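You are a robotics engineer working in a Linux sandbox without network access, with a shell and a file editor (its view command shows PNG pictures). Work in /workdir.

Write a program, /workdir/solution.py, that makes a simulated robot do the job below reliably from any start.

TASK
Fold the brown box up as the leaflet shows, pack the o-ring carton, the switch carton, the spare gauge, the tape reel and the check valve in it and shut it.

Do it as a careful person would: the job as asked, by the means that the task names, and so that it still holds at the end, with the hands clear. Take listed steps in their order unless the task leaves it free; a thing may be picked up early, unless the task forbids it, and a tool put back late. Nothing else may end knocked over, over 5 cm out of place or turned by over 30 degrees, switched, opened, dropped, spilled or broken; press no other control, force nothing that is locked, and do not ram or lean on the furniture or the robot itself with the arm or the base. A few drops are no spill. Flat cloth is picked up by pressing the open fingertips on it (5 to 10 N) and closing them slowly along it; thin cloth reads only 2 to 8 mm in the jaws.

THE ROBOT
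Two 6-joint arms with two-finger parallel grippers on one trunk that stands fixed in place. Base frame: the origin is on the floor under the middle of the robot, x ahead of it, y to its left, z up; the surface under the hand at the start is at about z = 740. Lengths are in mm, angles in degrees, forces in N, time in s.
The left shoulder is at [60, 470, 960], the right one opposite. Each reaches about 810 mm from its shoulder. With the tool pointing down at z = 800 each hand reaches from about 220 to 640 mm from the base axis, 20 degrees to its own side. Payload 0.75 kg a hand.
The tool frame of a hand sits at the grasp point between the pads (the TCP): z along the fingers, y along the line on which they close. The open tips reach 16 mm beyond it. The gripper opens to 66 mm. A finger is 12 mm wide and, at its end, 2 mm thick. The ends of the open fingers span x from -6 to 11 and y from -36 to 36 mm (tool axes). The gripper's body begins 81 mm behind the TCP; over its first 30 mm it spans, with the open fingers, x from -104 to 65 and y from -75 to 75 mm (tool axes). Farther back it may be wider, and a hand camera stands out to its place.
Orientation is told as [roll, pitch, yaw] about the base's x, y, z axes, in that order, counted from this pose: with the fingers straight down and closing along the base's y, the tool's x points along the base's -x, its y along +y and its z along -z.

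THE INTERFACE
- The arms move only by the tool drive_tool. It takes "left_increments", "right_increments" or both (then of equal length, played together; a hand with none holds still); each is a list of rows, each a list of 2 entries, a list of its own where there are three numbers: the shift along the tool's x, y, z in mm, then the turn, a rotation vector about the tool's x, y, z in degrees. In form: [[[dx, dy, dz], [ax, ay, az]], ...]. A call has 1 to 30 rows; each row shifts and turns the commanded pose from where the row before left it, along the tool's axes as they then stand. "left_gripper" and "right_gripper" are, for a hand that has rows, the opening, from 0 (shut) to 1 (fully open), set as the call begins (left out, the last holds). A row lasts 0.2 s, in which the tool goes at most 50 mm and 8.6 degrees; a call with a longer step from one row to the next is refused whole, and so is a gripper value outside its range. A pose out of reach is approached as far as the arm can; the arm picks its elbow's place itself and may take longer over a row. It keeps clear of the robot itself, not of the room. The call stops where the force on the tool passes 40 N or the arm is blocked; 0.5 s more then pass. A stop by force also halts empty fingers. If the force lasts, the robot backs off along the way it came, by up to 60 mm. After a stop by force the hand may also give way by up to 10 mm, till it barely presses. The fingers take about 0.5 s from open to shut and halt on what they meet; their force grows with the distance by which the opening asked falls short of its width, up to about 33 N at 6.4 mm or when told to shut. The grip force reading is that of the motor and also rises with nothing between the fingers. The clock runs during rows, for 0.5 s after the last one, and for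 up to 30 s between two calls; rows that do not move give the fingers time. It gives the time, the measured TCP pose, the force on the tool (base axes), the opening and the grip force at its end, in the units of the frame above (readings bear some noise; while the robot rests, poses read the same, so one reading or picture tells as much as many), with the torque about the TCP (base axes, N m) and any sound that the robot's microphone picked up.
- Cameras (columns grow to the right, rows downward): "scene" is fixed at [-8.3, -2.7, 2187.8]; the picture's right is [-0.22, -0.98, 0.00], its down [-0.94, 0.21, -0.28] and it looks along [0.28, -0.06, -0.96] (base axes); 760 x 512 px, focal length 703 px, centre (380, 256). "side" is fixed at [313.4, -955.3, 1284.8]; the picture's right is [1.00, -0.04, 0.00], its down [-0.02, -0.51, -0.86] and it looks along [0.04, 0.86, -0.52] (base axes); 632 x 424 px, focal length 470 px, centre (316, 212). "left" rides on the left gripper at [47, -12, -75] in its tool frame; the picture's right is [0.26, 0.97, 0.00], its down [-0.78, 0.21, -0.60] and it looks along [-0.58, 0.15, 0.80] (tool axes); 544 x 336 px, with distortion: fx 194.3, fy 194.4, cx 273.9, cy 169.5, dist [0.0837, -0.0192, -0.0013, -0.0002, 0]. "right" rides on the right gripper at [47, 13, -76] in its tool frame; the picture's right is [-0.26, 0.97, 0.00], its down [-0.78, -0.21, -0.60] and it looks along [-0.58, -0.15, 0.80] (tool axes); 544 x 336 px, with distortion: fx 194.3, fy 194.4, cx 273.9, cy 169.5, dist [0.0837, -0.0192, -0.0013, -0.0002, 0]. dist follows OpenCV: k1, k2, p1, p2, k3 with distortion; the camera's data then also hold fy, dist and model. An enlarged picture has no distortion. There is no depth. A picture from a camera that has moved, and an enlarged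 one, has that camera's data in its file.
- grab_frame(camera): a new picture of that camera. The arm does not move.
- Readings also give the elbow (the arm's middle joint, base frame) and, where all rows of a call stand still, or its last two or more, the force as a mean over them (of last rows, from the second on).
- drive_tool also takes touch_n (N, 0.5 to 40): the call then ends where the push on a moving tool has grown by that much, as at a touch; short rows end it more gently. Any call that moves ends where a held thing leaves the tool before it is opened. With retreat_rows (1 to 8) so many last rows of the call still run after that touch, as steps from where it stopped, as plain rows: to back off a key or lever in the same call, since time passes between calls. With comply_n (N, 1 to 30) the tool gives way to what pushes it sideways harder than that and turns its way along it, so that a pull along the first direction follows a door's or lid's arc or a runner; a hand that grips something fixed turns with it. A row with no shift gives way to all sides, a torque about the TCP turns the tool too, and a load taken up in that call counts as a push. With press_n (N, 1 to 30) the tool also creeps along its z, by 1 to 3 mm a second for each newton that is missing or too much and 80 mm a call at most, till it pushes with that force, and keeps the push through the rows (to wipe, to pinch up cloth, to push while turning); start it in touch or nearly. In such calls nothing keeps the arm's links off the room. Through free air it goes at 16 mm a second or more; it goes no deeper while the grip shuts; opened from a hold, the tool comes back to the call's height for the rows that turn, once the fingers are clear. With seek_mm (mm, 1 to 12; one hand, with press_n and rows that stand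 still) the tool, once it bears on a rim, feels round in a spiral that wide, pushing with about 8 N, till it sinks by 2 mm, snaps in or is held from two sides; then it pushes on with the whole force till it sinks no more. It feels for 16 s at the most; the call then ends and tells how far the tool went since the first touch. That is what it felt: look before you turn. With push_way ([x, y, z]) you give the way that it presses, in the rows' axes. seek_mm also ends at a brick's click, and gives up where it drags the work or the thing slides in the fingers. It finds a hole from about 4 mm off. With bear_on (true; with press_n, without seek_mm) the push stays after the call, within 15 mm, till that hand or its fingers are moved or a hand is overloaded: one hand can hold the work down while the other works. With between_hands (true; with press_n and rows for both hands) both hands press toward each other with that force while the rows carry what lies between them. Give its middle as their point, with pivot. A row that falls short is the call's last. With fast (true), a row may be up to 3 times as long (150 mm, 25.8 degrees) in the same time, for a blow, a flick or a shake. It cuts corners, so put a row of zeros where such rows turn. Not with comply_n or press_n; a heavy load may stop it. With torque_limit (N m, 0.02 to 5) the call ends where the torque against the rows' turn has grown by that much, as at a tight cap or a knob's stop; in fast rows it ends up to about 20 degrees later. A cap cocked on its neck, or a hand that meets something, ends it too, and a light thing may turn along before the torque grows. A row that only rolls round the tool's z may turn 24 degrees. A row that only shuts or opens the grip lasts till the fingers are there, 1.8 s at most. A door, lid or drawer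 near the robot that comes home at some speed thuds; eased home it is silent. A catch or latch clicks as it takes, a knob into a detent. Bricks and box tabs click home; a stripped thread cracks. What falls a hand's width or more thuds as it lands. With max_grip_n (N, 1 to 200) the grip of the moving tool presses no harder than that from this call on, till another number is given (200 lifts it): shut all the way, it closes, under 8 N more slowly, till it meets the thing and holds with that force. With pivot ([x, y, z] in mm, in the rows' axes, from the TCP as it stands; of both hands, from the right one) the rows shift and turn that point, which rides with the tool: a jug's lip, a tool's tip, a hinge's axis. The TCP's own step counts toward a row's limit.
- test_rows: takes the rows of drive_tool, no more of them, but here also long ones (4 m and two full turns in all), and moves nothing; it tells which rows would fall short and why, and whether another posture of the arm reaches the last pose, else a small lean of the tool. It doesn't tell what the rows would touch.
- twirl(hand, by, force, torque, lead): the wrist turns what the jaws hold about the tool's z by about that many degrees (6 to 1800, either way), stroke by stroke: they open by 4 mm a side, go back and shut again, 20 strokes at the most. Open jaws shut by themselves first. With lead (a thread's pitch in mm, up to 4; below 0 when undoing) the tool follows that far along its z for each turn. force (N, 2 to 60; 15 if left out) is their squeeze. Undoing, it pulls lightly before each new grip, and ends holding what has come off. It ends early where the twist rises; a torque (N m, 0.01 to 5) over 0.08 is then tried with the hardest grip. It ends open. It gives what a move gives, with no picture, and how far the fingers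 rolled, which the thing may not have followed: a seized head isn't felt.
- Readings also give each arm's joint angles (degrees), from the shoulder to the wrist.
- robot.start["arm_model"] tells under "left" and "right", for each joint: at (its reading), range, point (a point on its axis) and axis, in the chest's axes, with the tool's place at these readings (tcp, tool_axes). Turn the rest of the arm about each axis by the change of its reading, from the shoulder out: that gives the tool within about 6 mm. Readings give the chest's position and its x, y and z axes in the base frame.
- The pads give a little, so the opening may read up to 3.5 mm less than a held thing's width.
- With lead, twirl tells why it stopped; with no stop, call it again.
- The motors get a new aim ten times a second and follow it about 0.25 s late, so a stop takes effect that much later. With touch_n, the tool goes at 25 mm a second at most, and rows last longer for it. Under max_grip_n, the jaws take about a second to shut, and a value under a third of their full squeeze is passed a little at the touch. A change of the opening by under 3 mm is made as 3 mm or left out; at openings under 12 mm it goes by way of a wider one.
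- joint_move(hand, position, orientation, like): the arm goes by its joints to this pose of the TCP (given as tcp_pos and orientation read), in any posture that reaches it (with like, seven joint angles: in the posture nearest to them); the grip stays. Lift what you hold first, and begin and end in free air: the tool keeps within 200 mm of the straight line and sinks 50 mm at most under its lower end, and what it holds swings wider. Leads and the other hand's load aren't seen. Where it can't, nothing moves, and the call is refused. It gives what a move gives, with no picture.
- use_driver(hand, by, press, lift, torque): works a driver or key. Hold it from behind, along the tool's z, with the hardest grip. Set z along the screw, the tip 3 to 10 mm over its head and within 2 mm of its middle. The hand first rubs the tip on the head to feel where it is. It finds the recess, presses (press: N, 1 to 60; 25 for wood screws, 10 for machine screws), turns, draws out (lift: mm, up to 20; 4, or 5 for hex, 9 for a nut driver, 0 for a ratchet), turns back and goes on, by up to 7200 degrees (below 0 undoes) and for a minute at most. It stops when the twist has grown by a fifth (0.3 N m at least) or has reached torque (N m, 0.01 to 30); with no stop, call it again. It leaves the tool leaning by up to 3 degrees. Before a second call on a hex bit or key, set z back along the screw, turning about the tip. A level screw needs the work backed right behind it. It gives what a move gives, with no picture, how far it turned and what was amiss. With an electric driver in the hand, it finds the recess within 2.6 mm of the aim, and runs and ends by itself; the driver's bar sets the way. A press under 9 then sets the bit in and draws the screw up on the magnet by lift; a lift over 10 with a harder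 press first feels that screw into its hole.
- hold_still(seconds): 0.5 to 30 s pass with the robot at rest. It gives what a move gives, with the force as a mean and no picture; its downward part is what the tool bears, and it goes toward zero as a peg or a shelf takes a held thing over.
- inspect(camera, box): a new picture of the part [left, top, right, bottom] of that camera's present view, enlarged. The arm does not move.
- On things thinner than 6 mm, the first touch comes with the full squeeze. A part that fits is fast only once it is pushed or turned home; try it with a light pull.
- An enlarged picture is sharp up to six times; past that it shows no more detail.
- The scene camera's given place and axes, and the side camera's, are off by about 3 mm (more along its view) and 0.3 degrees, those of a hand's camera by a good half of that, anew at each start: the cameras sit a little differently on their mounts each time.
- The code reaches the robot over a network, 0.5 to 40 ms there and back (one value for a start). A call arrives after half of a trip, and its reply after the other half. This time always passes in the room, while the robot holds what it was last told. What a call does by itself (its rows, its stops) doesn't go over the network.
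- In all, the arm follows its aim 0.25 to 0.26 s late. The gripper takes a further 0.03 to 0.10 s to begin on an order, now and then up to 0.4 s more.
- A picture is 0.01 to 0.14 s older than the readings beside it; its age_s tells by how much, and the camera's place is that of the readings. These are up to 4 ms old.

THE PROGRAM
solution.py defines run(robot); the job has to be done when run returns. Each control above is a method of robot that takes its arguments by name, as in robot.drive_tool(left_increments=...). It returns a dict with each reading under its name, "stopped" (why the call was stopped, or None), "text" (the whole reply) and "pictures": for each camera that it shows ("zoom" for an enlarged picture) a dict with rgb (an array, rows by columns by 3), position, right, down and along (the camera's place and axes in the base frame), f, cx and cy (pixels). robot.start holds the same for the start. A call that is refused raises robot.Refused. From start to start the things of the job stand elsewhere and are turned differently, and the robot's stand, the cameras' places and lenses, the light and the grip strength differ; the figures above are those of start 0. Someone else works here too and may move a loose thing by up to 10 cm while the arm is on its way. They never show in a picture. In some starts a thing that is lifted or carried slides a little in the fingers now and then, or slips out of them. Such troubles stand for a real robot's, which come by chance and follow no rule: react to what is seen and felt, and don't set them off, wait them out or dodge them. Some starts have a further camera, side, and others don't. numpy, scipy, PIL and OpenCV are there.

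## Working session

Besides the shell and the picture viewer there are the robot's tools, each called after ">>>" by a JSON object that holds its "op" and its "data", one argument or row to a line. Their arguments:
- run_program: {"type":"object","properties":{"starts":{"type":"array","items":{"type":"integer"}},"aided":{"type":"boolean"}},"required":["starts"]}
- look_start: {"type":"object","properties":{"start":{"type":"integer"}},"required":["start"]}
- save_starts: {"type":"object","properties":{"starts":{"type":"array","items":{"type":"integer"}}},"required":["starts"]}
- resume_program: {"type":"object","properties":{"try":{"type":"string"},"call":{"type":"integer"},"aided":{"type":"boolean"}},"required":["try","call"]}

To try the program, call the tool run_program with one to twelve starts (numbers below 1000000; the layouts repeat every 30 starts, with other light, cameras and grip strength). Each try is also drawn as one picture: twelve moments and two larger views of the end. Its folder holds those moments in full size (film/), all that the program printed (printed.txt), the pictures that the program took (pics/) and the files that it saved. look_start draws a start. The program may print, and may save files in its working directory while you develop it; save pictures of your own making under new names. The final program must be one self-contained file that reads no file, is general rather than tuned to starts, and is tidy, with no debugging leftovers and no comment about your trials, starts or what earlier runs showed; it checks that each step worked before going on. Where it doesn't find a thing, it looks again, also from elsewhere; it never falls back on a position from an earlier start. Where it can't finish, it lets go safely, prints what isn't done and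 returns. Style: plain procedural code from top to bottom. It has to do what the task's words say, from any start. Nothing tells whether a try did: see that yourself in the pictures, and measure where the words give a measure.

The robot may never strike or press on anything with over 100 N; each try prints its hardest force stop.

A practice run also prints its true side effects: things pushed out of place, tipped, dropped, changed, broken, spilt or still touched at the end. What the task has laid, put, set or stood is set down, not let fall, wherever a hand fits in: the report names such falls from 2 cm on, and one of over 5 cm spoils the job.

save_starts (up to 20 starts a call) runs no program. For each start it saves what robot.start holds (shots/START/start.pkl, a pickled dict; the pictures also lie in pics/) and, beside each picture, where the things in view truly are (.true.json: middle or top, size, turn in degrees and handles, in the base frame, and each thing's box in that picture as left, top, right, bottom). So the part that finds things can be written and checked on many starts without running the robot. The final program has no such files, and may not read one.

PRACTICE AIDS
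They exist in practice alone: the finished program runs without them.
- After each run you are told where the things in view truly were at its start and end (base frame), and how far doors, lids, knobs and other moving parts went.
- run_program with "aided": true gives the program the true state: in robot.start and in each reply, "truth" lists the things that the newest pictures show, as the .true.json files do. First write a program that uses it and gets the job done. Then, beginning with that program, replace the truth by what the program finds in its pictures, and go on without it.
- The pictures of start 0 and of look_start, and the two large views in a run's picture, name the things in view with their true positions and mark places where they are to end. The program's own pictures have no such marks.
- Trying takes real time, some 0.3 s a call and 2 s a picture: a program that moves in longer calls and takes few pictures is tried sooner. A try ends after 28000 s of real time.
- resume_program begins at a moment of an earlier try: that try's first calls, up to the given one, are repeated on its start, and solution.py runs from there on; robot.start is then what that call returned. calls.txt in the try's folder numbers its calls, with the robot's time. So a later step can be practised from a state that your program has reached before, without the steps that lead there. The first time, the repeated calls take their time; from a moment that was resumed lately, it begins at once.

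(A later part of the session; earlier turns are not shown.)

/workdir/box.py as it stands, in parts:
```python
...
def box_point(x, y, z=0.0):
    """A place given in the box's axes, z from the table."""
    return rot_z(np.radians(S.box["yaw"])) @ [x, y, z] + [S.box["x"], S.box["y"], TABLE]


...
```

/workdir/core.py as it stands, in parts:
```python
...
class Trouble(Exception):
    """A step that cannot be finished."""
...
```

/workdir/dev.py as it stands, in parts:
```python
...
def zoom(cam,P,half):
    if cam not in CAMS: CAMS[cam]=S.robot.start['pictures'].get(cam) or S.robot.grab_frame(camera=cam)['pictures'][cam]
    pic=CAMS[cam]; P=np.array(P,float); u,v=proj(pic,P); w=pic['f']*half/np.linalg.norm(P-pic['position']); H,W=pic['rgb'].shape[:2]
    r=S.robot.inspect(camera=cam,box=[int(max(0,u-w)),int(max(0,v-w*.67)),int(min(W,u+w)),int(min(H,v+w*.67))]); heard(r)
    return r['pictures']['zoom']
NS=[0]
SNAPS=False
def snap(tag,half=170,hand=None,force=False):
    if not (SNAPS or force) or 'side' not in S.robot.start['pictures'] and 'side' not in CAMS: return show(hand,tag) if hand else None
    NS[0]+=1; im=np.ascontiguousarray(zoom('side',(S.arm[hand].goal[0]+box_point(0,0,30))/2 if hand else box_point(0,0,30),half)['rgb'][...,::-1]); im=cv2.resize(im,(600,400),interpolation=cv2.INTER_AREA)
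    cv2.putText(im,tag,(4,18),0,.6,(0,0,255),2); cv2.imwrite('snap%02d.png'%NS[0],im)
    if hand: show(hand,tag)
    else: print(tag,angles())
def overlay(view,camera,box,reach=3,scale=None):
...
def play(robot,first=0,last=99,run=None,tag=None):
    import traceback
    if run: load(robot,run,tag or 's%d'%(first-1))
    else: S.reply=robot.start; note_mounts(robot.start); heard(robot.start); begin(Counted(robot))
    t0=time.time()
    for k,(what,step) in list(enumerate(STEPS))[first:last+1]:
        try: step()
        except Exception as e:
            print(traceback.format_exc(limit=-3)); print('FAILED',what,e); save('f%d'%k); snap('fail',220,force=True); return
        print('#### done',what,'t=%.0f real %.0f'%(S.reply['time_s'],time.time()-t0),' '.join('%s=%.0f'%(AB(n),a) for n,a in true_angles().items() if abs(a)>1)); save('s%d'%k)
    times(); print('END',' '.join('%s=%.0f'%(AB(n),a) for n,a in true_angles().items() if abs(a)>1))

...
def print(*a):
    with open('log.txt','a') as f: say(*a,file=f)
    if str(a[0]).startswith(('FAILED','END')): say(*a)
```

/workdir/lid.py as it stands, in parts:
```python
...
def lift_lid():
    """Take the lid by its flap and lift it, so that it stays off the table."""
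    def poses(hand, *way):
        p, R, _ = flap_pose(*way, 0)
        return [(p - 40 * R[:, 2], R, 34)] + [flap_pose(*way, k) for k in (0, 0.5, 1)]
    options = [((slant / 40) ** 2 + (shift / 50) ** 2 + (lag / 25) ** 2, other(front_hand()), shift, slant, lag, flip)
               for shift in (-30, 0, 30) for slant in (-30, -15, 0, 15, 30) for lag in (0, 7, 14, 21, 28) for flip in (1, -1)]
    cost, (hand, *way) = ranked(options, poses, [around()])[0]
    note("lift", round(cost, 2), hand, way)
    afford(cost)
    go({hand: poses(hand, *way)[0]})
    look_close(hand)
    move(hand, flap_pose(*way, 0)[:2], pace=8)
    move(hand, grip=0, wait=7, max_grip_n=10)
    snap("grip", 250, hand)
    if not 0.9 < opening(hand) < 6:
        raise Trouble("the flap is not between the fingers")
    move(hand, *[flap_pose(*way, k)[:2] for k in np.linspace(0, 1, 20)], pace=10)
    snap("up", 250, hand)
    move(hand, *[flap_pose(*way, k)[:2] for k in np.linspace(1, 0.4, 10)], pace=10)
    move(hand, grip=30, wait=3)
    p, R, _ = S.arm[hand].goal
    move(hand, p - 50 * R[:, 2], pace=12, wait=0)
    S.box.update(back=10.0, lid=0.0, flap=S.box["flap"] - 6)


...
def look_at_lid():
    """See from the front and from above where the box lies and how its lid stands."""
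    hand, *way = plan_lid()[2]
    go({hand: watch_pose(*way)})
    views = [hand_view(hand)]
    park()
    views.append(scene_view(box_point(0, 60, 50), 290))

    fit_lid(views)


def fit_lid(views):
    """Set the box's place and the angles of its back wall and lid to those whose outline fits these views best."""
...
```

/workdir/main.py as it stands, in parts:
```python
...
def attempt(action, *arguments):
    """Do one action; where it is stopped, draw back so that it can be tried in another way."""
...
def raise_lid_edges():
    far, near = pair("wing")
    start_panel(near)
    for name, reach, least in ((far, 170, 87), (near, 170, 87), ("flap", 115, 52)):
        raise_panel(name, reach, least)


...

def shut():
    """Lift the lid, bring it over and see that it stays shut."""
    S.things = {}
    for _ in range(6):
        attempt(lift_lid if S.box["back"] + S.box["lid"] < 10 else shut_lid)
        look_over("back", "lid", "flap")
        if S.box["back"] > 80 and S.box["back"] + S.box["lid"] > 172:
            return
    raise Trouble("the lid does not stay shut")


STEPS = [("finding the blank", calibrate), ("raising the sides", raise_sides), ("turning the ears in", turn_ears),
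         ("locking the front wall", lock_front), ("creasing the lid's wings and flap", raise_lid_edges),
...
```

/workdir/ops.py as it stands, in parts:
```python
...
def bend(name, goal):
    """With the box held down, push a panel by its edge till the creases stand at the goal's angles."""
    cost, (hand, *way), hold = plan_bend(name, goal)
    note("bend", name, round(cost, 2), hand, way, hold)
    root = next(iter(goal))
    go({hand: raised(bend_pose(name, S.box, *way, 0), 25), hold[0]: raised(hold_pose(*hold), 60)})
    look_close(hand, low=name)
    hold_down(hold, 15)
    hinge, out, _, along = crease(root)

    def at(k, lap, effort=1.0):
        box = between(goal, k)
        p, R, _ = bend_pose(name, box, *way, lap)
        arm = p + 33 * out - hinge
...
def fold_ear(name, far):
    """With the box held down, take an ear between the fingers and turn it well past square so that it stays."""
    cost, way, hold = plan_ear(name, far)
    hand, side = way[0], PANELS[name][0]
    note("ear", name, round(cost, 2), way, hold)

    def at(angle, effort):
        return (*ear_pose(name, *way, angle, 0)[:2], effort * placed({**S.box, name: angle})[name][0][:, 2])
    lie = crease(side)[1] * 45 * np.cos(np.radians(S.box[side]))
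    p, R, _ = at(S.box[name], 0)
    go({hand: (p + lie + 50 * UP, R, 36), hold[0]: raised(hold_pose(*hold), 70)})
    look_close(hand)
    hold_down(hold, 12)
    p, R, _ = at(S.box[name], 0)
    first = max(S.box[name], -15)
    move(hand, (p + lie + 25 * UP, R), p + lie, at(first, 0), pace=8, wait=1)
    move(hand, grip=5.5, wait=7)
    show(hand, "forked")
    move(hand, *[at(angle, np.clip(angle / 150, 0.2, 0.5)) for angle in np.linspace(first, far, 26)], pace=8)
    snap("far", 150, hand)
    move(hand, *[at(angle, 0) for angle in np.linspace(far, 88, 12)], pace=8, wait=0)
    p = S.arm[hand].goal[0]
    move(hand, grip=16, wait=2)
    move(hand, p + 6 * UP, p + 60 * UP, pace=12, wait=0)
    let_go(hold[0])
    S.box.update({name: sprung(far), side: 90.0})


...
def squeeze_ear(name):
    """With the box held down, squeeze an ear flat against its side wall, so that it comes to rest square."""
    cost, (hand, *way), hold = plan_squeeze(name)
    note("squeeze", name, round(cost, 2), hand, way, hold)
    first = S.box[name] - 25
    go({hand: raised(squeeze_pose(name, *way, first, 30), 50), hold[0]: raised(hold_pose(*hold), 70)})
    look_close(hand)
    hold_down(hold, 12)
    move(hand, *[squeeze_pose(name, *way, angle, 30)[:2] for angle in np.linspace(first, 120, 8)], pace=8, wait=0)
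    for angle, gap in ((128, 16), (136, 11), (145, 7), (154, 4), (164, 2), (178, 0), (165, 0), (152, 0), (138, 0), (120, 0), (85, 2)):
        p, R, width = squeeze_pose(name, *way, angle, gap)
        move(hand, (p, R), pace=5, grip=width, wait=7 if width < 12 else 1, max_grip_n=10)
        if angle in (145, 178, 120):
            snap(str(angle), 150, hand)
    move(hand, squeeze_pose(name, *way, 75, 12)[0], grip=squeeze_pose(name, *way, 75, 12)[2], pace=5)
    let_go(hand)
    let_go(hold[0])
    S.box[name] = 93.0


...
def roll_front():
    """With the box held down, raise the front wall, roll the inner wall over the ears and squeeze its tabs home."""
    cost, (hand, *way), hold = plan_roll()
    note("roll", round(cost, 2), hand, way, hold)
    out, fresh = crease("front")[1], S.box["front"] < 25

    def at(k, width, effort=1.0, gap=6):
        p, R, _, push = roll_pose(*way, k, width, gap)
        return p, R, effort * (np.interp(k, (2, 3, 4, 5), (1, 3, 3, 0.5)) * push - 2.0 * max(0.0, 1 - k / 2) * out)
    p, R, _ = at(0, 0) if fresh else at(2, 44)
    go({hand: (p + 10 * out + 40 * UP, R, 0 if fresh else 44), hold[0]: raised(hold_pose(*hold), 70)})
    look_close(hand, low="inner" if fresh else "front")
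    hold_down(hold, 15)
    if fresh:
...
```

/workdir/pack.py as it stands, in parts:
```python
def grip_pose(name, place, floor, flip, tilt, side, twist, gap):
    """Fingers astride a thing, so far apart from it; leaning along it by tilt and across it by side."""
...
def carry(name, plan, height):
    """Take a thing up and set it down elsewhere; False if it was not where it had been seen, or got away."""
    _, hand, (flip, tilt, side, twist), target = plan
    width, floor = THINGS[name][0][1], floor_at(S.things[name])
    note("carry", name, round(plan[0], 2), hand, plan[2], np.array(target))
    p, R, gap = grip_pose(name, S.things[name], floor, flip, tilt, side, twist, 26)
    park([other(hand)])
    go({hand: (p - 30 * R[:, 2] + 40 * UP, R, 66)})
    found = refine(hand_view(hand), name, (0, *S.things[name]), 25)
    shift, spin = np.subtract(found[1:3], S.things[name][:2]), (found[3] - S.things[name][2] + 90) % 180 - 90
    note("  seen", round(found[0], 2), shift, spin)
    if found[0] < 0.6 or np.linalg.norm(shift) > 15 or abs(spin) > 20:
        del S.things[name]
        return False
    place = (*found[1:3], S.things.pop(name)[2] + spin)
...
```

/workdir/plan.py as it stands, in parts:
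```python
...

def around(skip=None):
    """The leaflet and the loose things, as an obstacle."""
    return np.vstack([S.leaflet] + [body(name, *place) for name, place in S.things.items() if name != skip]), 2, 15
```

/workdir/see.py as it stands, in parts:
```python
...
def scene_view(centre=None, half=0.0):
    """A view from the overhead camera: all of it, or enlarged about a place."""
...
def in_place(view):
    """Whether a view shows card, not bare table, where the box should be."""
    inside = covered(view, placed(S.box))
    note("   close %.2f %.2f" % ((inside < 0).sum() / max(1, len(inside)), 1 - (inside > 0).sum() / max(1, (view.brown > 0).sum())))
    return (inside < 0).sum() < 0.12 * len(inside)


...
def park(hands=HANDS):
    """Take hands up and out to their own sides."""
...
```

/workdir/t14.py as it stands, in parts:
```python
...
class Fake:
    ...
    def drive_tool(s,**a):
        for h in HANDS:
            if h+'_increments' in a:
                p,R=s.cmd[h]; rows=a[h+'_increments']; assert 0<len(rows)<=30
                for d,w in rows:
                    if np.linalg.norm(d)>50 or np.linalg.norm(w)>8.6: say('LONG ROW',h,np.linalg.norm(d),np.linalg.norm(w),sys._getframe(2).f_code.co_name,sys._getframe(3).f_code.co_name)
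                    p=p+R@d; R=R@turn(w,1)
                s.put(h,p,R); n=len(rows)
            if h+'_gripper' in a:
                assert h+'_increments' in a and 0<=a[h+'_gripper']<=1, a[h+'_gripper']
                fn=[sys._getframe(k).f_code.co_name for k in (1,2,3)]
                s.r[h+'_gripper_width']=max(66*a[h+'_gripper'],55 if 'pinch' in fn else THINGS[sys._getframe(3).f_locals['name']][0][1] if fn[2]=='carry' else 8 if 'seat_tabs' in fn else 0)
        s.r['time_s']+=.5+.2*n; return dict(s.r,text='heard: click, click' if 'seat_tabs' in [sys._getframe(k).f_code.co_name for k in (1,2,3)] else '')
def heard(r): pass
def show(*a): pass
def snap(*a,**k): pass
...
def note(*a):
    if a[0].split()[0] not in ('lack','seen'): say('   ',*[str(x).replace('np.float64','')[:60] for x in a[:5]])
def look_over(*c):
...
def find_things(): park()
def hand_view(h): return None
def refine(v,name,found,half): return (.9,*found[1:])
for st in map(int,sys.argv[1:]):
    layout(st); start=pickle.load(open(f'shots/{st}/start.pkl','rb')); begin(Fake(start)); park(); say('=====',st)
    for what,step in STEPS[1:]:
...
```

```bash
cd /workdir; python3 - <<'E'
import re
def sub(f,a,b,n=1):
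    s=open(f).read(); assert s.count(a)>=1,(f,a); 
    if n==1: assert s.count(a)==1,(f,a,s.count(a))
    open(f,'w').write(s.replace(a,b))
sub('plan.py','''def around(skip=None):''','''def afford(cost):
    """Refuse a plan that would take an arm past its limits or into something."""
    if cost > 30:
        raise Trouble("there is no safe way to reach it")


def around(skip=None):''')
sub('ops.py','''    note("bend", name, round(cost, 2), hand, way, hold)
''','''    note("bend", name, round(cost, 2), hand, way, hold)
    afford(cost)
''')
sub('ops.py','''    note("ear", name, round(cost, 2), way, hold)
''','''    note("ear", name, round(cost, 2), way, hold)
    afford(cost)
''')
sub('ops.py','''    note("squeeze", name, round(cost, 2), hand, way, hold)
''','''    note("squeeze", name, round(cost, 2), hand, way, hold)
    afford(cost)
''')
sub('ops.py','''    note("roll", round(cost, 2), hand, way, hold)
''','''    note("roll", round(cost, 2), hand, way, hold)
    afford(cost)
''')
sub('pack.py','''    _, hand, (flip, tilt, side, twist), target = plan
''','''    cost, hand, (flip, tilt, side, twist), target = plan
''')
sub('pack.py','''    p, R, gap = grip_pose(name, S.things[name], floor, flip, tilt, side, twist, 26)
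    park(''','''    afford(cost)
    p, R, gap = grip_pose(name, S.things[name], floor, flip, tilt, side, twist, 26)
    park(''')
sub('main.py','("flap", 115, 52)','("flap", 130, 60)')
s=open('main.py').read(); a=s.index('def shut():'); b=s.index('STEPS = ')
s=s[:a]+'''def shut():
    """Bring the lid over till it is seen to stay shut."""
    S.things = {}
    for _ in range(6):
        attempt(shut_lid)
        attempt(look_at_lid)
        if S.box["back"] > 80 and S.box["back"] + S.box["lid"] > 170:
            return
    raise Trouble("the lid does not stay shut")


'''+s[b:]
open('main.py','w').write(s)
sub('lid.py','''    views.append(scene_view(box_point(0, 60, 50), 290))

    fit_lid(views)''','''    fit_lid(views + [scene_view(box_point(0, 60, 50), 290)])''')
sub('dev.py','''    NS[0]+=1; im=np.ascontiguousarray(zoom('side',(S.arm[hand].goal[0]+box_point(0,0,30))/2 if hand else box_point(0,0,30),half)['rgb'][...,::-1]); im=''','''    NS[0]+=1
    try: im=np.ascontiguousarray(zoom('side',(S.arm[hand].goal[0]+box_point(0,0,30))/2 if hand else box_point(0,0,30),half)['rgb'][...,::-1])
    except Exception as e: return print('no snap',e)
    im=''')
sub('dev.py','''def heard(r):
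''','''CAP=[2700]
class OutOfTime(Exception): pass
def heard(r):
    if r.get('time_s',0)>CAP[0]: CAP[0]+=100; raise OutOfTime()
''')
sub('dev.py','''        try: step()
''','''        global SNAPS; SNAPS=k in SNAP_STAGES
        try: step()
''')
sub('dev.py','SNAPS=False\n','SNAPS=False\nSNAP_STAGES=[6]\n')
s=open('t14.py').read()
s=s.replace("def hand_view(h): return None","def hand_view(h): return None\ndef in_place(v): return True\ndef scene_view(*a): return None\ndef fit_lid(v): S.box.update(back=84.,lid=90.)")
s=s.replace("55 if 'pinch' in fn","55 if 'pinch' in fn else 3 if 'lift_lid' in fn")
s=s.replace("('lack','seen')","('lack','seen') and not a[0].startswith('    r')")
open('t14.py','w').write(s)
E
cat > solution.py <<'E'
for f in ('core','box','plan','see','find','ops','pack','lid','main','dev'): exec(open(f'/workdir/{f}.py').read())
def run(robot):
    play(robot)
E
time python3 t14.py 0 5 2>&1 | cut -c1-170 | tail -130
```

```text
===== 0
    carry o-ring carton 0.31 left (0, 0, 0, 0)
    carry check valve 1.69 right (180, -10, 8, 0)
    drag [ 408.   90. -180.] {'left': ('left', 0, -110, 0, 15, 0), 'right': ('right', 0, 
    pinch side+ 0.0 left [0, 0, -1]
    pinch side- 1.34 left [-70, 0, 1]
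    bend side- 0.83 left [-35, -14, -1]
    bend side+ 1.09 right [-35, -21, -1]
## raising the sides 270 cpu 10
    drag [ 372.   10. -180.] {'left': ('left', 0, -110, 0, 15, 0), 'right': ('right', 0, 
    ear front ear- 0.71 ('left', -40, 12, -1) ('right', 55, 55, 20, 15, 90)
    squeeze front ear- 0.3 left [-8, -1]
    ear back ear- 0.98 ('right', 40, 12, 1) ('left', 55, -55, -20, 15, -90)
    squeeze back ear- 0.54 right [16, 1]
    drag [ 408.   10. -180.] {'left': ('left', 0, -110, 0, 15, -90), 'right': ('right', 0
    ear front ear+ 1.77 ('left', 0, 12, -1) ('right', 0, 55, 40, 45, 0)
    squeeze front ear+ 0.84 left [-8, 1]
    ear back ear+ 1.91 ('right', 0, 12, 1) ('left', 0, -55, -40, 45, 0)
    squeeze back ear+ 0.89 right [0, 1]
## turning the ears in 694 cpu 48
    pinch inner 0.35 left [0, -4, -1]
    roll 0.89 left [0, 0, 1] ('right', 0, 60, 40, 35, 0)
## locking the front wall 814 cpu 3
    drag [ 408.   90. -180.] {'left': ('left', 0, -30, -40, 15, -90), 'right': ('right', 
    pinch wing+ 0.01 right [10, 0, 1]
    pinch wing- 1.0 right [45, 0, -1]
    bend wing- 1.02 right [20, 0, -1]
    bend wing+ 1.46 left [10, 35, -1]
    drag [ 372.   10. -180.] {'left': ('left', 0, -30, 20, 15, -90), 'right': ('right', 0
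    pinch flap 0.03 right [0, 0, -1]
    bend flap 2.28 right [0, 0, 1]
## creasing the lid's wings and flap 1109 cpu 13
    carry tape reel 0.02 left (0, 0, 0, 135)
    carry o-ring carton 0.0 left (0, 0, 0, 0)
    carry spare gauge 0.07 right (180, 0, 0, 0)
    carry switch carton 1.5 right (180, 20, 0, 0)
    carry check valve 0.58 right (180, 0, 0, 0)
## packing 1356 cpu 2
    lid 0.06 [0, 50, 180] [0, 57, 0]
    lift 0.83 right [0, 0, 14, 1]
## shutting the lid 1462 cpu 1
===== 5
    carry spare gauge 0.19 right (0, 0, 0, 0)
    carry o-ring carton 0.5 left (180, 0, 0, 0)
    drag [427.9 -90.   -0. ] {'right': ('right', 0, -110, 0, 15, 0), 'left': ('left', 0, 
    pinch side- 0.06 right [0, 0, -1]
    drag [ 405. -110.   -0.] {'right': ('right', 0, -110, 20, 15, 0), 'left': ('left', 0,
    pinch side+ 1.15 right [70, -4, -1]
    bend side+ 0.99 right [35, 7, 1]
    bend side- 1.11 left [35, 21, 1]
## raising the sides 302 cpu 10
    drag [372. -10.  -0.] {'right': ('right', 0, -110, -20, 15, 0), 'left': ('left', 0
    ear front ear+ 0.71 ('right', 40, 12, 1) ('left', -55, 55, -20, 15, -90)
    squeeze front ear+ 0.3 right [-8, -1]
    ear back ear+ 0.98 ('left', -40, 12, -1) ('right', -55, -55, 20, 15, 90)
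    squeeze back ear+ 0.54 left [16, 1]
    drag [408. -10.  -0.] {'right': ('right', 0, -110, 0, 15, -90), 'left': ('left', 0
    ear front ear- 1.77 ('right', 0, 12, 1) ('left', 0, 55, -40, 45, 0)
    squeeze front ear- 0.84 right [-8, 1]
    ear back ear- 1.91 ('left', 0, 12, -1) ('right', 0, -55, 40, 45, 0)
    squeeze back ear- 0.89 left [0, 1]
## turning the ears in 733 cpu 45
    pinch inner 0.39 right [0, 4, 1]
    roll 0.89 right [0, 0, -1] ('left', 0, 60, -40, 35, 0)
## locking the front wall 852 cpu 3
    drag [419.5 -90.   -0. ] {'right': ('right', 0, -30, 40, 15, -90), 'left': ('left', 0
    pinch wing- 0.01 left [-10, 0, -1]
    pinch wing+ 1.23 left [-45, 0, 1]
    bend wing+ 1.16 left [-20, -7, 1]
    bend wing- 1.7 right [-10, -35, 1]
    drag [372. -10.  -0.] {'right': ('right', 0, -30, -20, 15, -90), 'left': ('left', 
    pinch flap 0.03 left [0, 0, 1]
    bend flap 2.27 left [0, 0, -1]
## creasing the lid's wings and flap 1154 cpu 12
    carry tape reel 0.0 left (0, 0, 0, 0)
    carry o-ring carton 0.04 left (180, 0, 0, 0)
    carry spare gauge 0.04 right (0, 0, 0, 0)
    carry switch carton 0.46 right (0, 0, 0, 0)
    carry check valve 0.69 right (180, 0, 0, 0)
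## packing 1375 cpu 2
    lid 0.06 [0, 50, 180] [0, 57, 0]
    lift 0.83 left [0, 0, 14, -1]
## shutting the lid 1480 cpu 1
real	2m29.574s
user	2m29.682s
sys	0m0.042s
```

```bash
cd /workdir; mkdir -p v066 && cp core.py box.py plan.py see.py find.py ops.py pack.py lid.py main.py dev.py v066/
```

```text
(no output)
```

>>> {"op": "run_program", "data": {
  "starts": [0,2,5,6,7,8,10,12,14,15,16,17],
  "aided": true
}}

```text
start 0: the program ran to its end; ended at 2021 s after 873 calls; force stops 1, the hardest at 40 N; side effects: none; picture: runs/066_start0/film.png
truly, at the start (base frame, mm): brown box middle [333.0, 23.0, 741.0], turned -176.0 degrees; o-ring carton middle [360.0, 293.0, 750.0], turned -36.0 degrees; brown box inside top [334.0, 21.0, 743.0], turned -176.0 degrees; switch carton middle [650.0, -234.0, 750.0], turned 8.0 degrees; spare gauge middle [391.0, -499.0, 751.0], turned -63.0 degrees; tape reel middle [291.0, 381.0, 748.0], turned -154.0 degrees; check valve middle [244.0, -366.0, 750.0], turned -82.0 degrees; brown box lid middle [349.0, -198.0, 741.0], turned to 0.0 degrees (shut 90.0, open 0.0); brown box back wall middle [342.0, -90.0, 741.0], turned to -0.0 degrees (shut 90.0, open 0.0); brown box right lid wing middle [232.0, -210.0, 741.0], turned to 0.0 degrees (shut 90.0, open 0.0); brown box right back ear middle [214.0, -98.0, 741.0], turned to 0.0 degrees (shut 90.0, open 0.0); brown box right side middle [206.0, 14.0, 741.0], turned to 0.0 degrees (shut 90.0, open 0.0); brown box front wall middle [325.0, 136.0, 741.0], turned to -0.0 degrees (shut 90.0, open 0.0); brown box right front ear middle [198.0, 126.0, 741.0], turned to -0.0 degrees (shut 90.0, open 0.0); brown box wall top middle [323.0, 166.0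, 741.0], turned to -0.0 degrees (shut 90.0, open 0.0); brown box lid flap middle [357.0, -301.0, 741.0], turned to 0.0 degrees (shut 90.0, open 0.0)
truly, at the end (base frame, mm): brown box middle [400.0, 106.0, 741.0], turned 178.0 degrees; o-ring carton middle [420.0, 420.0, 750.0], turned -9.0 degrees; brown box inside top [400.0, 104.0, 743.0], turned 178.0 degrees; switch carton middle [650.0, -234.0, 750.0], turned 8.0 degrees; spare gauge middle [391.0, -499.0, 751.0], turned -63.0 degrees; tape reel middle [291.0, 381.0, 748.0], turned -154.0 degrees; check valve middle [510.0, -440.0, 750.0], turned -176.0 degrees; brown box wall top middle [403.0, 189.0, 795.0], turned to 87.8 degrees (shut 90.0, open 0.0)
truly, parts that move: brown box lid turns from 90 (shut) to 0 (open) degrees: 0 at the start, -0.1 to 0.2 on the way, -0 at the end; brown box back wall turns from 90 (shut) to 0 (open) degrees: -0 at the start, -0.2 to 0.9 on the way, 0 at the end; brown box right lid wing turns from 90 (shut) to 0 (open) degrees: 0 at the start, 0 to 140.5 on the way, 79 at the end; brown box right back ear turns from 90 (shut) to 0 (open) degrees: 0 at the start, -78.9 to 172 on the way, 94.2 at the end; brown box right side turns from 90 (shut) to 0 (open) degrees: 0 at the start, 0 to 161.3 on the way, 89.1 at the end; brown box front wall turns from 90 (shut) to 0 (open) degrees: -0 at the start, -0.9 to 90.7 on the way, 89.5 at the end; brown box right front ear turns from 90 (shut) to 0 (open) degrees: -0 at the start, -78.8 to 172 on the way, 89.6 at the end; brown box wall top turns from 90 (shut) to 0 (open) degrees: -0 at the start, -1.5 to 97 on the way, 87.8 at the end
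FAILED creasing the lid's wings and flap the wing+ panel does not stay up

start 2: the program ran to its end; ended at 2259 s after 1037 calls; force stops 1, the hardest at 40 N; side effects: none; picture: runs/066_start2/film.png
truly, at the start (base frame, mm): brown box middle [423.0, 66.0, 741.0], turned 145.0 degrees; o-ring carton middle [528.0, 314.0, 750.0], turned 22.0 degrees; brown box inside top [422.0, 65.0, 743.0], turned 145.0 degrees; switch carton middle [309.0, -334.0, 750.0], turned -34.0 degrees; spare gauge middle [353.0, -452.0, 751.0], turned -48.0 degrees; tape reel middle [339.0, 315.0, 748.0], turned -119.0 degrees; check valve middle [398.0, -341.0, 750.0], turned 8.0 degrees; brown box right side middle [318.0, 139.0, 741.0], turned to 0.0 degrees (shut 90.0, open 0.0); brown box front wall middle [488.0, 159.0, 741.0], turned to -0.0 degrees (shut 90.0, open 0.0); brown box right front ear middle [383.0, 232.0, 741.0], turned to -0.0 degrees (shut 90.0, open 0.0); brown box left lid wing middle [391.0, -186.0, 741.0], turned to 0.0 degrees (shut 90.0, open 0.0); brown box wall top middle [505.0, 183.0, 741.0], turned to -0.0 degrees (shut 90.0, open 0.0); brown box inner wall middle [522.0, 207.0, 741.0], turned to -0.0 degrees (shut 90.0, open 0.0); brown box lid middle [297.0, -115.0, 741.0], turned to 0.0 degrees (shut 90.0, open 0.0); brown box lid flap middle [237.0, -200.0, 741.0], turned to 0.0 degrees (shut 90.0, open 0.0); brown box back wall middle [358.0, -27.0, 741.0], turned to -0.0 degrees (shut 90.0, open 0.0)
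truly, at the end (base frame, mm): brown box middle [384.0, 23.0, 741.0], turned 179.0 degrees; o-ring carton middle [346.0, 57.0, 753.0], turned 89.0 degrees; brown box inside top [384.0, 21.0, 743.0], turned 179.0 degrees; switch carton middle [378.0, -23.0, 753.0], turned -91.0 degrees; spare gauge middle [429.0, -23.0, 754.0], turned -178.0 degrees; tape reel middle [420.0, 64.0, 751.0], turned -41.0 degrees; check valve middle [332.0, -11.0, 753.0], turned 89.0 degrees
truly, parts that move: brown box right side turns from 90 (shut) to 0 (open) degrees: 0 at the start, 0 to 161.2 on the way, 89.8 at the end; brown box front wall turns from 90 (shut) to 0 (open) degrees: -0 at the start, -1 to 90.7 on the way, 89.5 at the end; brown box right front ear turns from 90 (shut) to 0 (open) degrees: -0 at the start, -78.5 to 172 on the way, 89.6 at the end; brown box left lid wing turns from 90 (shut) to 0 (open) degrees: 0 at the start, 0 to 172 on the way, 90.2 at the end; brown box wall top turns from 90 (shut) to 0 (open) degrees: -0 at the start, -1.5 to 96.9 on the way, 81.8 at the end; brown box inner wall turns from 90 (shut) to 0 (open) degrees: -0 at the start, -0 to 110.3 on the way, 97.4 at the end; brown box lid turns from 90 (shut) to 0 (open) degrees: 0 at the start, -0.9 to 93.7 on the way, 93.7 at the end; brown box lid flap turns from 90 (shut) to 0 (open) degrees: 0 at the start, 0 to 135.9 on the way, 86.1 at the end
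END S+=90 front=90 FE+=90 W-=90 rim=82 inner=97 lid=94 flap=86 back=90 BE+=94 FE-=90 S-=90 W+=96 BE-=85

start 5: the program ran to its end; ended at 2232 s after 1016 calls; force stops 0; side effects: none; picture: runs/066_start5/film.png
truly, at the start (base frame, mm): brown box middle [423.0, -63.0, 741.0], turned -19.0 degrees; o-ring carton middle [353.0, 339.0, 750.0], turned 172.0 degrees; brown box inside top [424.0, -62.0, 743.0], turned -19.0 degrees; switch carton middle [357.0, -520.0, 750.0], turned 43.0 degrees; spare gauge middle [403.0, -343.0, 751.0], turned 48.0 degrees; tape reel middle [445.0, 494.0, 748.0], turned -100.0 degrees; check valve middle [541.0, -499.0, 750.0], turned 151.0 degrees; brown box left side middle [302.0, -21.0, 741.0], turned to 0.0 degrees (shut 90.0, open 0.0); brown box left back ear middle [339.0, 85.0, 741.0], turned to 0.0 degrees (shut 90.0, open 0.0); brown box wall top middle [376.0, -198.0, 741.0], turned to -0.0 degrees (shut 90.0, open 0.0); brown box inner wall middle [366.0, -226.0, 741.0], turned to -0.0 degrees (shut 90.0, open 0.0); brown box front wall middle [386.0, -170.0, 741.0], turned to -0.0 degrees (shut 90.0, open 0.0); brown box left front ear middle [265.0, -127.0, 741.0], turned to -0.0 degrees (shut 90.0, open 0.0); brown box back wall middle [460.0, 44.0, 741.0], turned to -0.0 degrees (shut 90.0, open 0.0); brown box right front ear middle [507.0, -211.0, 741.0], turned to -0.0 degrees (shut 90.0, open 0.0); brown box left lid wing middle [386.0, 188.0, 741.0], turned to 0.0 degrees (shut 90.0, open 0.0)
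truly, at the end (base frame, mm): brown box middle [373.0, -40.0, 741.0], turned -1.0 degrees; o-ring carton middle [416.0, 1.0, 753.0], turned -91.0 degrees; brown box inside top [373.0, -38.0, 743.0], turned -1.0 degrees; switch carton middle [379.0, -72.0, 753.0], turned 88.0 degrees; spare gauge middle [327.0, -74.0, 754.0], turned 178.0 degrees; tape reel middle [339.0, 3.0, 751.0], turned 170.0 degrees; check valve middle [423.0, -76.0, 753.0], turned -92.0 degrees
truly, parts that move: brown box left side turns from 90 (shut) to 0 (open) degrees: 0 at the start, 0 to 161.2 on the way, 89.8 at the end; brown box left back ear turns from 90 (shut) to 0 (open) degrees: 0 at the start, -78.5 to 172 on the way, 93.3 at the end; brown box wall top turns from 90 (shut) to 0 (open) degrees: -0 at the start, -5.1 to 95 on the way, 94.9 at the end; brown box inner wall turns from 90 (shut) to 0 (open) degrees: -0 at the start, -0 to 109.9 on the way, 84.3 at the end; brown box front wall turns from 90 (shut) to 0 (open) degrees: -0 at the start, -2.9 to 90.7 on the way, 89.5 at the end; brown box left front ear turns from 90 (shut) to 0 (open) degrees: -0 at the start, -78.5 to 172 on the way, 89.6 at the end; brown box back wall turns from 90 (shut) to 0 (open) degrees: -0 at the start, -0.2 to 90.6 on the way, 87.8 at the end; brown box right front ear turns from 90 (shut) to 0 (open) degrees: -0 at the start, -76.9 to 172 on the way, 89.6 at the end
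FAILED shutting the lid the lid does not stay shut

start 6: the program ran to its end; ended at 1914 s after 876 calls; force stops 2, the hardest at 40 N; side effects: none; picture: runs/066_start6/film.png
truly, at the start (base frame, mm): brown box middle [478.0, 175.0, 741.0], turned 162.0 degrees; o-ring carton middle [478.0, 546.0, 750.0], turned 173.0 degrees; brown box inside top [478.0, 173.0, 743.0], turned 162.0 degrees; switch carton middle [387.0, -246.0, 750.0], turned 1.0 degrees; spare gauge middle [619.0, -233.0, 751.0], turned 85.0 degrees; tape reel middle [406.0, 445.0, 748.0], turned 146.0 degrees; check valve middle [468.0, -281.0, 750.0], turned -45.0 degrees; brown box lid middle [412.0, -36.0, 741.0], turned to 0.0 degrees (shut 90.0, open 0.0); brown box lid flap middle [380.0, -135.0, 741.0], turned to 0.0 degrees (shut 90.0, open 0.0); brown box right lid wing middle [298.0, -4.0, 741.0], turned to 0.0 degrees (shut 90.0, open 0.0); brown box back wall middle [444.0, 67.0, 741.0], turned to -0.0 degrees (shut 90.0, open 0.0); brown box right side middle [356.0, 214.0, 741.0], turned to 0.0 degrees (shut 90.0, open 0.0); brown box left lid wing middle [523.0, -75.0, 741.0], turned to 0.0 degrees (shut 90.0, open 0.0); brown box right back ear middle [322.0, 106.0, 741.0], turned to 0.0 degrees (shut 90.0, open 0.0); brown box right front ear middle [390.0, 321.0, 741.0], turned to -0.0 degrees (shut 90.0, open 0.0); brown box left back ear middle [566.0, 29.0, 741.0], turned to 0.0 degrees (shut 90.0, open 0.0)
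truly, at the end (base frame, mm): brown box middle [368.0, 27.0, 742.0], turned -179.0 degrees; o-ring carton middle [478.0, 546.0, 750.0], turned 173.0 degrees; brown box inside top [368.0, 26.0, 743.0], turned -179.0 degrees; switch carton middle [372.0, -497.0, 750.0], turned -4.0 degrees; spare gauge middle [558.0, -393.0, 751.0], turned 100.0 degrees; tape reel middle [406.0, 445.0, 748.0], turned 146.0 degrees; check valve middle [495.0, -516.0, 750.0], turned -6.0 degrees; brown box lid flap middle [377.0, -297.0, 742.0], turned to 0.2 degrees (shut 90.0, open 0.0)
truly, parts that move: brown box lid turns from 90 (shut) to 0 (open) degrees: 0 at the start, -0.2 to 0.3 on the way, 0.1 at the end; brown box lid flap turns from 90 (shut) to 0 (open) degrees: 0 at the start, 0 to 0.2 on the way, 0.2 at the end; brown box right lid wing turns from 90 (shut) to 0 (open) degrees: 0 at the start, 0 to 0.2 on the way, 0.1 at the end; brown box back wall turns from 90 (shut) to 0 (open) degrees: -0 at the start, -0.2 to 0.2 on the way, -0 at the end; brown box right side turns from 90 (shut) to 0 (open) degrees: 0 at the start, 0 to 160.9 on the way, 90.2 at the end; brown box left lid wing turns from 90 (shut) to 0 (open) degrees: 0 at the start, 0 to 0.2 on the way, 0.2 at the end; brown box right back ear turns from 90 (shut) to 0 (open) degrees: 0 at the start, -77.5 to 172 on the way, 94.8 at the end; brown box right front ear turns from 90 (shut) to 0 (open) degrees: -0 at the start, -77.6 to 172 on the way, 94.4 at the end
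FAILED locking the front wall the inner panel does not come off the table

start 7: the program ran to its end; ended at 1833 s after 845 calls; force stops 0; side effects: none; picture: runs/066_start7/film.png
truly, at the start (base frame, mm): brown box middle [440.0, -68.0, 741.0], turned -3.0 degrees; o-ring carton middle [449.0, 460.0, 750.0], turned -163.0 degrees; brown box inside top [440.0, -66.0, 743.0], turned -3.0 degrees; switch carton middle [427.0, -452.0, 750.0], turned -115.0 degrees; spare gauge middle [295.0, -337.0, 751.0], turned 46.0 degrees; tape reel middle [330.0, 330.0, 748.0], turned 68.0 degrees; check valve middle [662.0, -264.0, 750.0], turned 117.0 degrees; brown box inner wall middle [432.0, -240.0, 741.0], turned to -0.0 degrees (shut 90.0, open 0.0); brown box wall top middle [433.0, -211.0, 741.0], turned to -0.0 degrees (shut 90.0, open 0.0); brown box front wall middle [435.0, -181.0, 741.0], turned to -0.0 degrees (shut 90.0, open 0.0); brown box left front ear middle [307.0, -174.0, 741.0], turned to -0.0 degrees (shut 90.0, open 0.0); brown box left back ear middle [318.0, 51.0, 741.0], turned to 0.0 degrees (shut 90.0, open 0.0); brown box left lid wing middle [334.0, 163.0, 741.0], turned to 0.0 degrees (shut 90.0, open 0.0); brown box right front ear middle [563.0, -187.0, 741.0], turned to -0.0 degrees (shut 90.0, open 0.0); brown box left side middle [312.0, -61.0, 741.0], turned to 0.0 degrees (shut 90.0, open 0.0); brown box back wall middle [446.0, 45.0, 741.0], turned to -0.0 degrees (shut 90.0, open 0.0)
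truly, at the end (base frame, mm): brown box middle [390.0, -33.0, 741.0], turned 2.0 degrees; o-ring carton middle [429.0, 12.0, 753.0], turned -88.0 degrees; brown box inside top [390.0, -31.0, 743.0], turned 2.0 degrees; switch carton middle [398.0, -65.0, 753.0], turned -87.0 degrees; spare gauge middle [344.0, -69.0, 754.0], turned -1.0 degrees; tape reel middle [354.0, 15.0, 751.0], turned 173.0 degrees; check valve middle [443.0, -62.0, 753.0], turned -88.0 degrees
truly, parts that move: brown box inner wall turns from 90 (shut) to 0 (open) degrees: -0 at the start, -0 to 110.1 on the way, 98.1 at the end; brown box wall top turns from 90 (shut) to 0 (open) degrees: -0 at the start, -1.5 to 93.5 on the way, 81 at the end; brown box front wall turns from 90 (shut) to 0 (open) degrees: -0 at the start, -0.7 to 90.7 on the way, 89.5 at the end; brown box left front ear turns from 90 (shut) to 0 (open) degrees: -0 at the start, -77.6 to 172 on the way, 89.6 at the end; brown box left back ear turns from 90 (shut) to 0 (open) degrees: 0 at the start, -77.5 to 172 on the way, 93.6 at the end; brown box left lid wing turns from 90 (shut) to 0 (open) degrees: 0 at the start, 0 to 172 on the way, 91.6 at the end; brown box right front ear turns from 90 (shut) to 0 (open) degrees: -0 at the start, -75.3 to 172 on the way, 89.6 at the end; brown box left side turns from 90 (shut) to 0 (open) degrees: 0 at the start, 0 to 160.9 on the way, 89.5 at the end
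END inner=98 rim=81 front=90 FE-=90 BE-=94 W-=92 FE+=90 S-=90 back=91 flap=85 lid=95 W+=91 BE+=94 S+=90

start 8: the program ran to its end; ended at 1248 s after 563 calls; force stops 0; side effects: spares box lid is still touched; spares box right dust is still touched; spares box does not stay where it was left; picture: runs/066_start8/film.png
truly, at the start (base frame, mm): brown box middle [410.0, 28.0, 741.0], turned -167.0 degrees; o-ring carton middle [480.0, 500.0, 750.0], turned -36.0 degrees; brown box inside top [411.0, 27.0, 743.0], turned -167.0 degrees; switch carton middle [404.0, -388.0, 750.0], turned -22.0 degrees; spare gauge middle [311.0, -356.0, 751.0], turned -140.0 degrees; tape reel middle [558.0, 318.0, 748.0], turned -5.0 degrees; check valve middle [713.0, -228.0, 750.0], turned 176.0 degrees; brown box right lid wing middle [347.0, -217.0, 741.0], turned to 0.0 degrees (shut 90.0, open 0.0); brown box lid middle [460.0, -187.0, 741.0], turned to 0.0 degrees (shut 90.0, open 0.0); brown box front wall middle [385.0, 139.0, 741.0], turned to -0.0 degrees (shut 90.0, open 0.0); brown box right back ear middle [311.0, -110.0, 741.0], turned to 0.0 degrees (shut 90.0, open 0.0); brown box wall top middle [378.0, 168.0, 741.0], turned to -0.0 degrees (shut 90.0, open 0.0); brown box right front ear middle [260.0, 109.0, 741.0], turned to -0.0 degrees (shut 90.0, open 0.0); brown box inner wall middle [371.0, 196.0, 741.0], turned to -0.0 degrees (shut 90.0, open 0.0); brown box back wall middle [436.0, -82.0, 741.0], turned to -0.0 degrees (shut 90.0, open 0.0); brown box lid flap middle [484.0, -288.0, 741.0], turned to 0.0 degrees (shut 90.0, open 0.0)
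truly, at the end (base frame, mm): brown box middle [554.0, -600.0, 1107.0], turned 99.0 degrees; o-ring carton middle [480.0, 500.0, 750.0], turned -36.0 degrees; brown box inside top [552.0, -599.0, 1108.0], turned 99.0 degrees; switch carton middle [435.0, -438.0, 750.0], turned 4.0 degrees; spare gauge middle [533.0, -502.0, 751.0], turned 84.0 degrees; tape reel middle [556.0, 421.0, 748.0], turned -11.0 degrees; check valve middle [713.0, -228.0, 750.0], turned 176.0 degrees; brown box right lid wing middle [322.0, -575.0, 1008.0], turned to 21.0 degrees (shut 90.0, open 0.0); brown box lid middle [337.0, -640.0, 1104.0], turned to -3.1 degrees (shut 90.0, open 0.0); brown box right back ear middle [465.0, -553.0, 1059.0], turned to 93.6 degrees (shut 90.0, open 0.0); brown box back wall middle [442.0, -617.0, 1107.0], turned to -1.8 degrees (shut 90.0, open 0.0); brown box lid flap middle [236.0, -662.0, 1100.0], turned to 1.3 degrees (shut 90.0, open 0.0); brown box right side middle [543.0, -526.0, 1033.0], turned to 89.9 degrees (shut 90.0, open 0.0); brown box left back ear middle [476.0, -626.0, 1183.0], turned to 93.3 degrees (shut 90.0, open 0.0); brown box left lid wing middle [343.0, -700.0, 1205.0], turned to 0.4 degrees (shut 90.0, open 0.0); brown box left side middle [559.0, -629.0, 1208.0], turned to 89.9 degrees (shut 90.0, open 0.0)
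truly, parts that move: brown box right lid wing turns from 90 (shut) to 0 (open) degrees: 0 at the start, 0 to 49.1 on the way, 21 at the end; brown box lid turns from 90 (shut) to 0 (open) degrees: 0 at the start, -3.1 to 0.6 on the way, -3.1 at the end; brown box front wall turns from 90 (shut) to 0 (open) degrees: -0 at the start, -0.2 to 90.7 on the way, 89.5 at the end; brown box right back ear turns from 90 (shut) to 0 (open) degrees: 0 at the start, -78.8 to 172 on the way, 93.6 at the end; brown box wall top turns from 90 (shut) to 0 (open) degrees: -0 at the start, -0.5 to 95.5 on the way, 84.3 at the end; brown box right front ear turns from 90 (shut) to 0 (open) degrees: -0 at the start, -78.9 to 172 on the way, 89.6 at the end; brown box inner wall turns from 90 (shut) to 0 (open) degrees: -0 at the start, -0 to 110 on the way, 94.9 at the end; brown box back wall turns from 90 (shut) to 0 (open) degrees: -0 at the start, -1.8 to 0.1 on the way, -1.8 at the end
FAILED creasing the lid's wings and flap the box is not to be seen

start 10: the program ran to its end; ended at 2145 s after 966 calls; force stops 1, the hardest at 40 N; side effects: none; picture: runs/066_start10/film.png
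truly, at the start (base frame, mm): brown box middle [409.0, 97.0, 741.0], turned 158.0 degrees; o-ring carton middle [422.0, 409.0, 750.0], turned 166.0 degrees; brown box inside top [408.0, 96.0, 743.0], turned 158.0 degrees; switch carton middle [339.0, -378.0, 750.0], turned 143.0 degrees; spare gauge middle [522.0, -504.0, 751.0], turned 81.0 degrees; tape reel middle [548.0, 375.0, 748.0], turned 102.0 degrees; check valve middle [592.0, -276.0, 750.0], turned 27.0 degrees; brown box right side middle [290.0, 146.0, 741.0], turned to 0.0 degrees (shut 90.0, open 0.0); brown box right front ear middle [333.0, 250.0, 741.0], turned to -0.0 degrees (shut 90.0, open 0.0); brown box lid middle [325.0, -108.0, 741.0], turned to -0.0 degrees (shut 90.0, open 0.0); brown box lid flap middle [285.0, -203.0, 741.0], turned to 0.0 degrees (shut 90.0, open 0.0); brown box right back ear middle [247.0, 41.0, 741.0], turned to 0.0 degrees (shut 90.0, open 0.0); brown box front wall middle [452.0, 202.0, 741.0], turned to -0.0 degrees (shut 90.0, open 0.0); brown box left lid wing middle [432.0, -155.0, 741.0], turned to 0.0 degrees (shut 90.0, open 0.0); brown box back wall middle [366.0, -8.0, 741.0], turned to -0.0 degrees (shut 90.0, open 0.0); brown box wall top middle [463.0, 230.0, 741.0], turned to -0.0 degrees (shut 90.0, open 0.0)
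truly, at the end (base frame, mm): brown box middle [373.0, 26.0, 741.0], turned -179.0 degrees; o-ring carton middle [335.0, 52.0, 753.0], turned 91.0 degrees; brown box inside top [373.0, 24.0, 743.0], turned -179.0 degrees; switch carton middle [371.0, -16.0, 753.0], turned 92.0 degrees; spare gauge middle [423.0, -23.0, 754.0], turned 2.0 degrees; tape reel middle [409.0, 62.0, 751.0], turned -167.0 degrees; check valve middle [322.0, -18.0, 753.0], turned 91.0 degrees
truly, parts that move: brown box right side turns from 90 (shut) to 0 (open) degrees: 0 at the start, 0 to 161.3 on the way, 90 at the end; brown box right front ear turns from 90 (shut) to 0 (open) degrees: -0 at the start, -78.9 to 172 on the way, 89.6 at the end; brown box lid turns from 90 (shut) to 0 (open) degrees: -0 at the start, -1.1 to 94.6 on the way, 94.5 at the end; brown box lid flap turns from 90 (shut) to 0 (open) degrees: 0 at the start, 0 to 135.3 on the way, 85.2 at the end; brown box right back ear turns from 90 (shut) to 0 (open) degrees: 0 at the start, -78.8 to 172 on the way, 94 at the end; brown box front wall turns from 90 (shut) to 0 (open) degrees: -0 at the start, -0.3 to 90.8 on the way, 89.5 at the end; brown box left lid wing turns from 90 (shut) to 0 (open) degrees: 0 at the start, 0 to 171.3 on the way, 89.6 at the end; brown box back wall turns from 90 (shut) to 0 (open) degrees: -0 at the start, -0.2 to 90.6 on the way, 90.6 at the end
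END S+=90 FE+=90 lid=94 flap=85 BE+=94 front=90 W-=90 back=91 rim=89 inner=90 FE-=90 S-=90 BE-=93 W+=96

start 12: the program ran to its end; ended at 1845 s after 817 calls; force stops 1, the hardest at 40 N; side effects: none; picture: runs/066_start12/film.png
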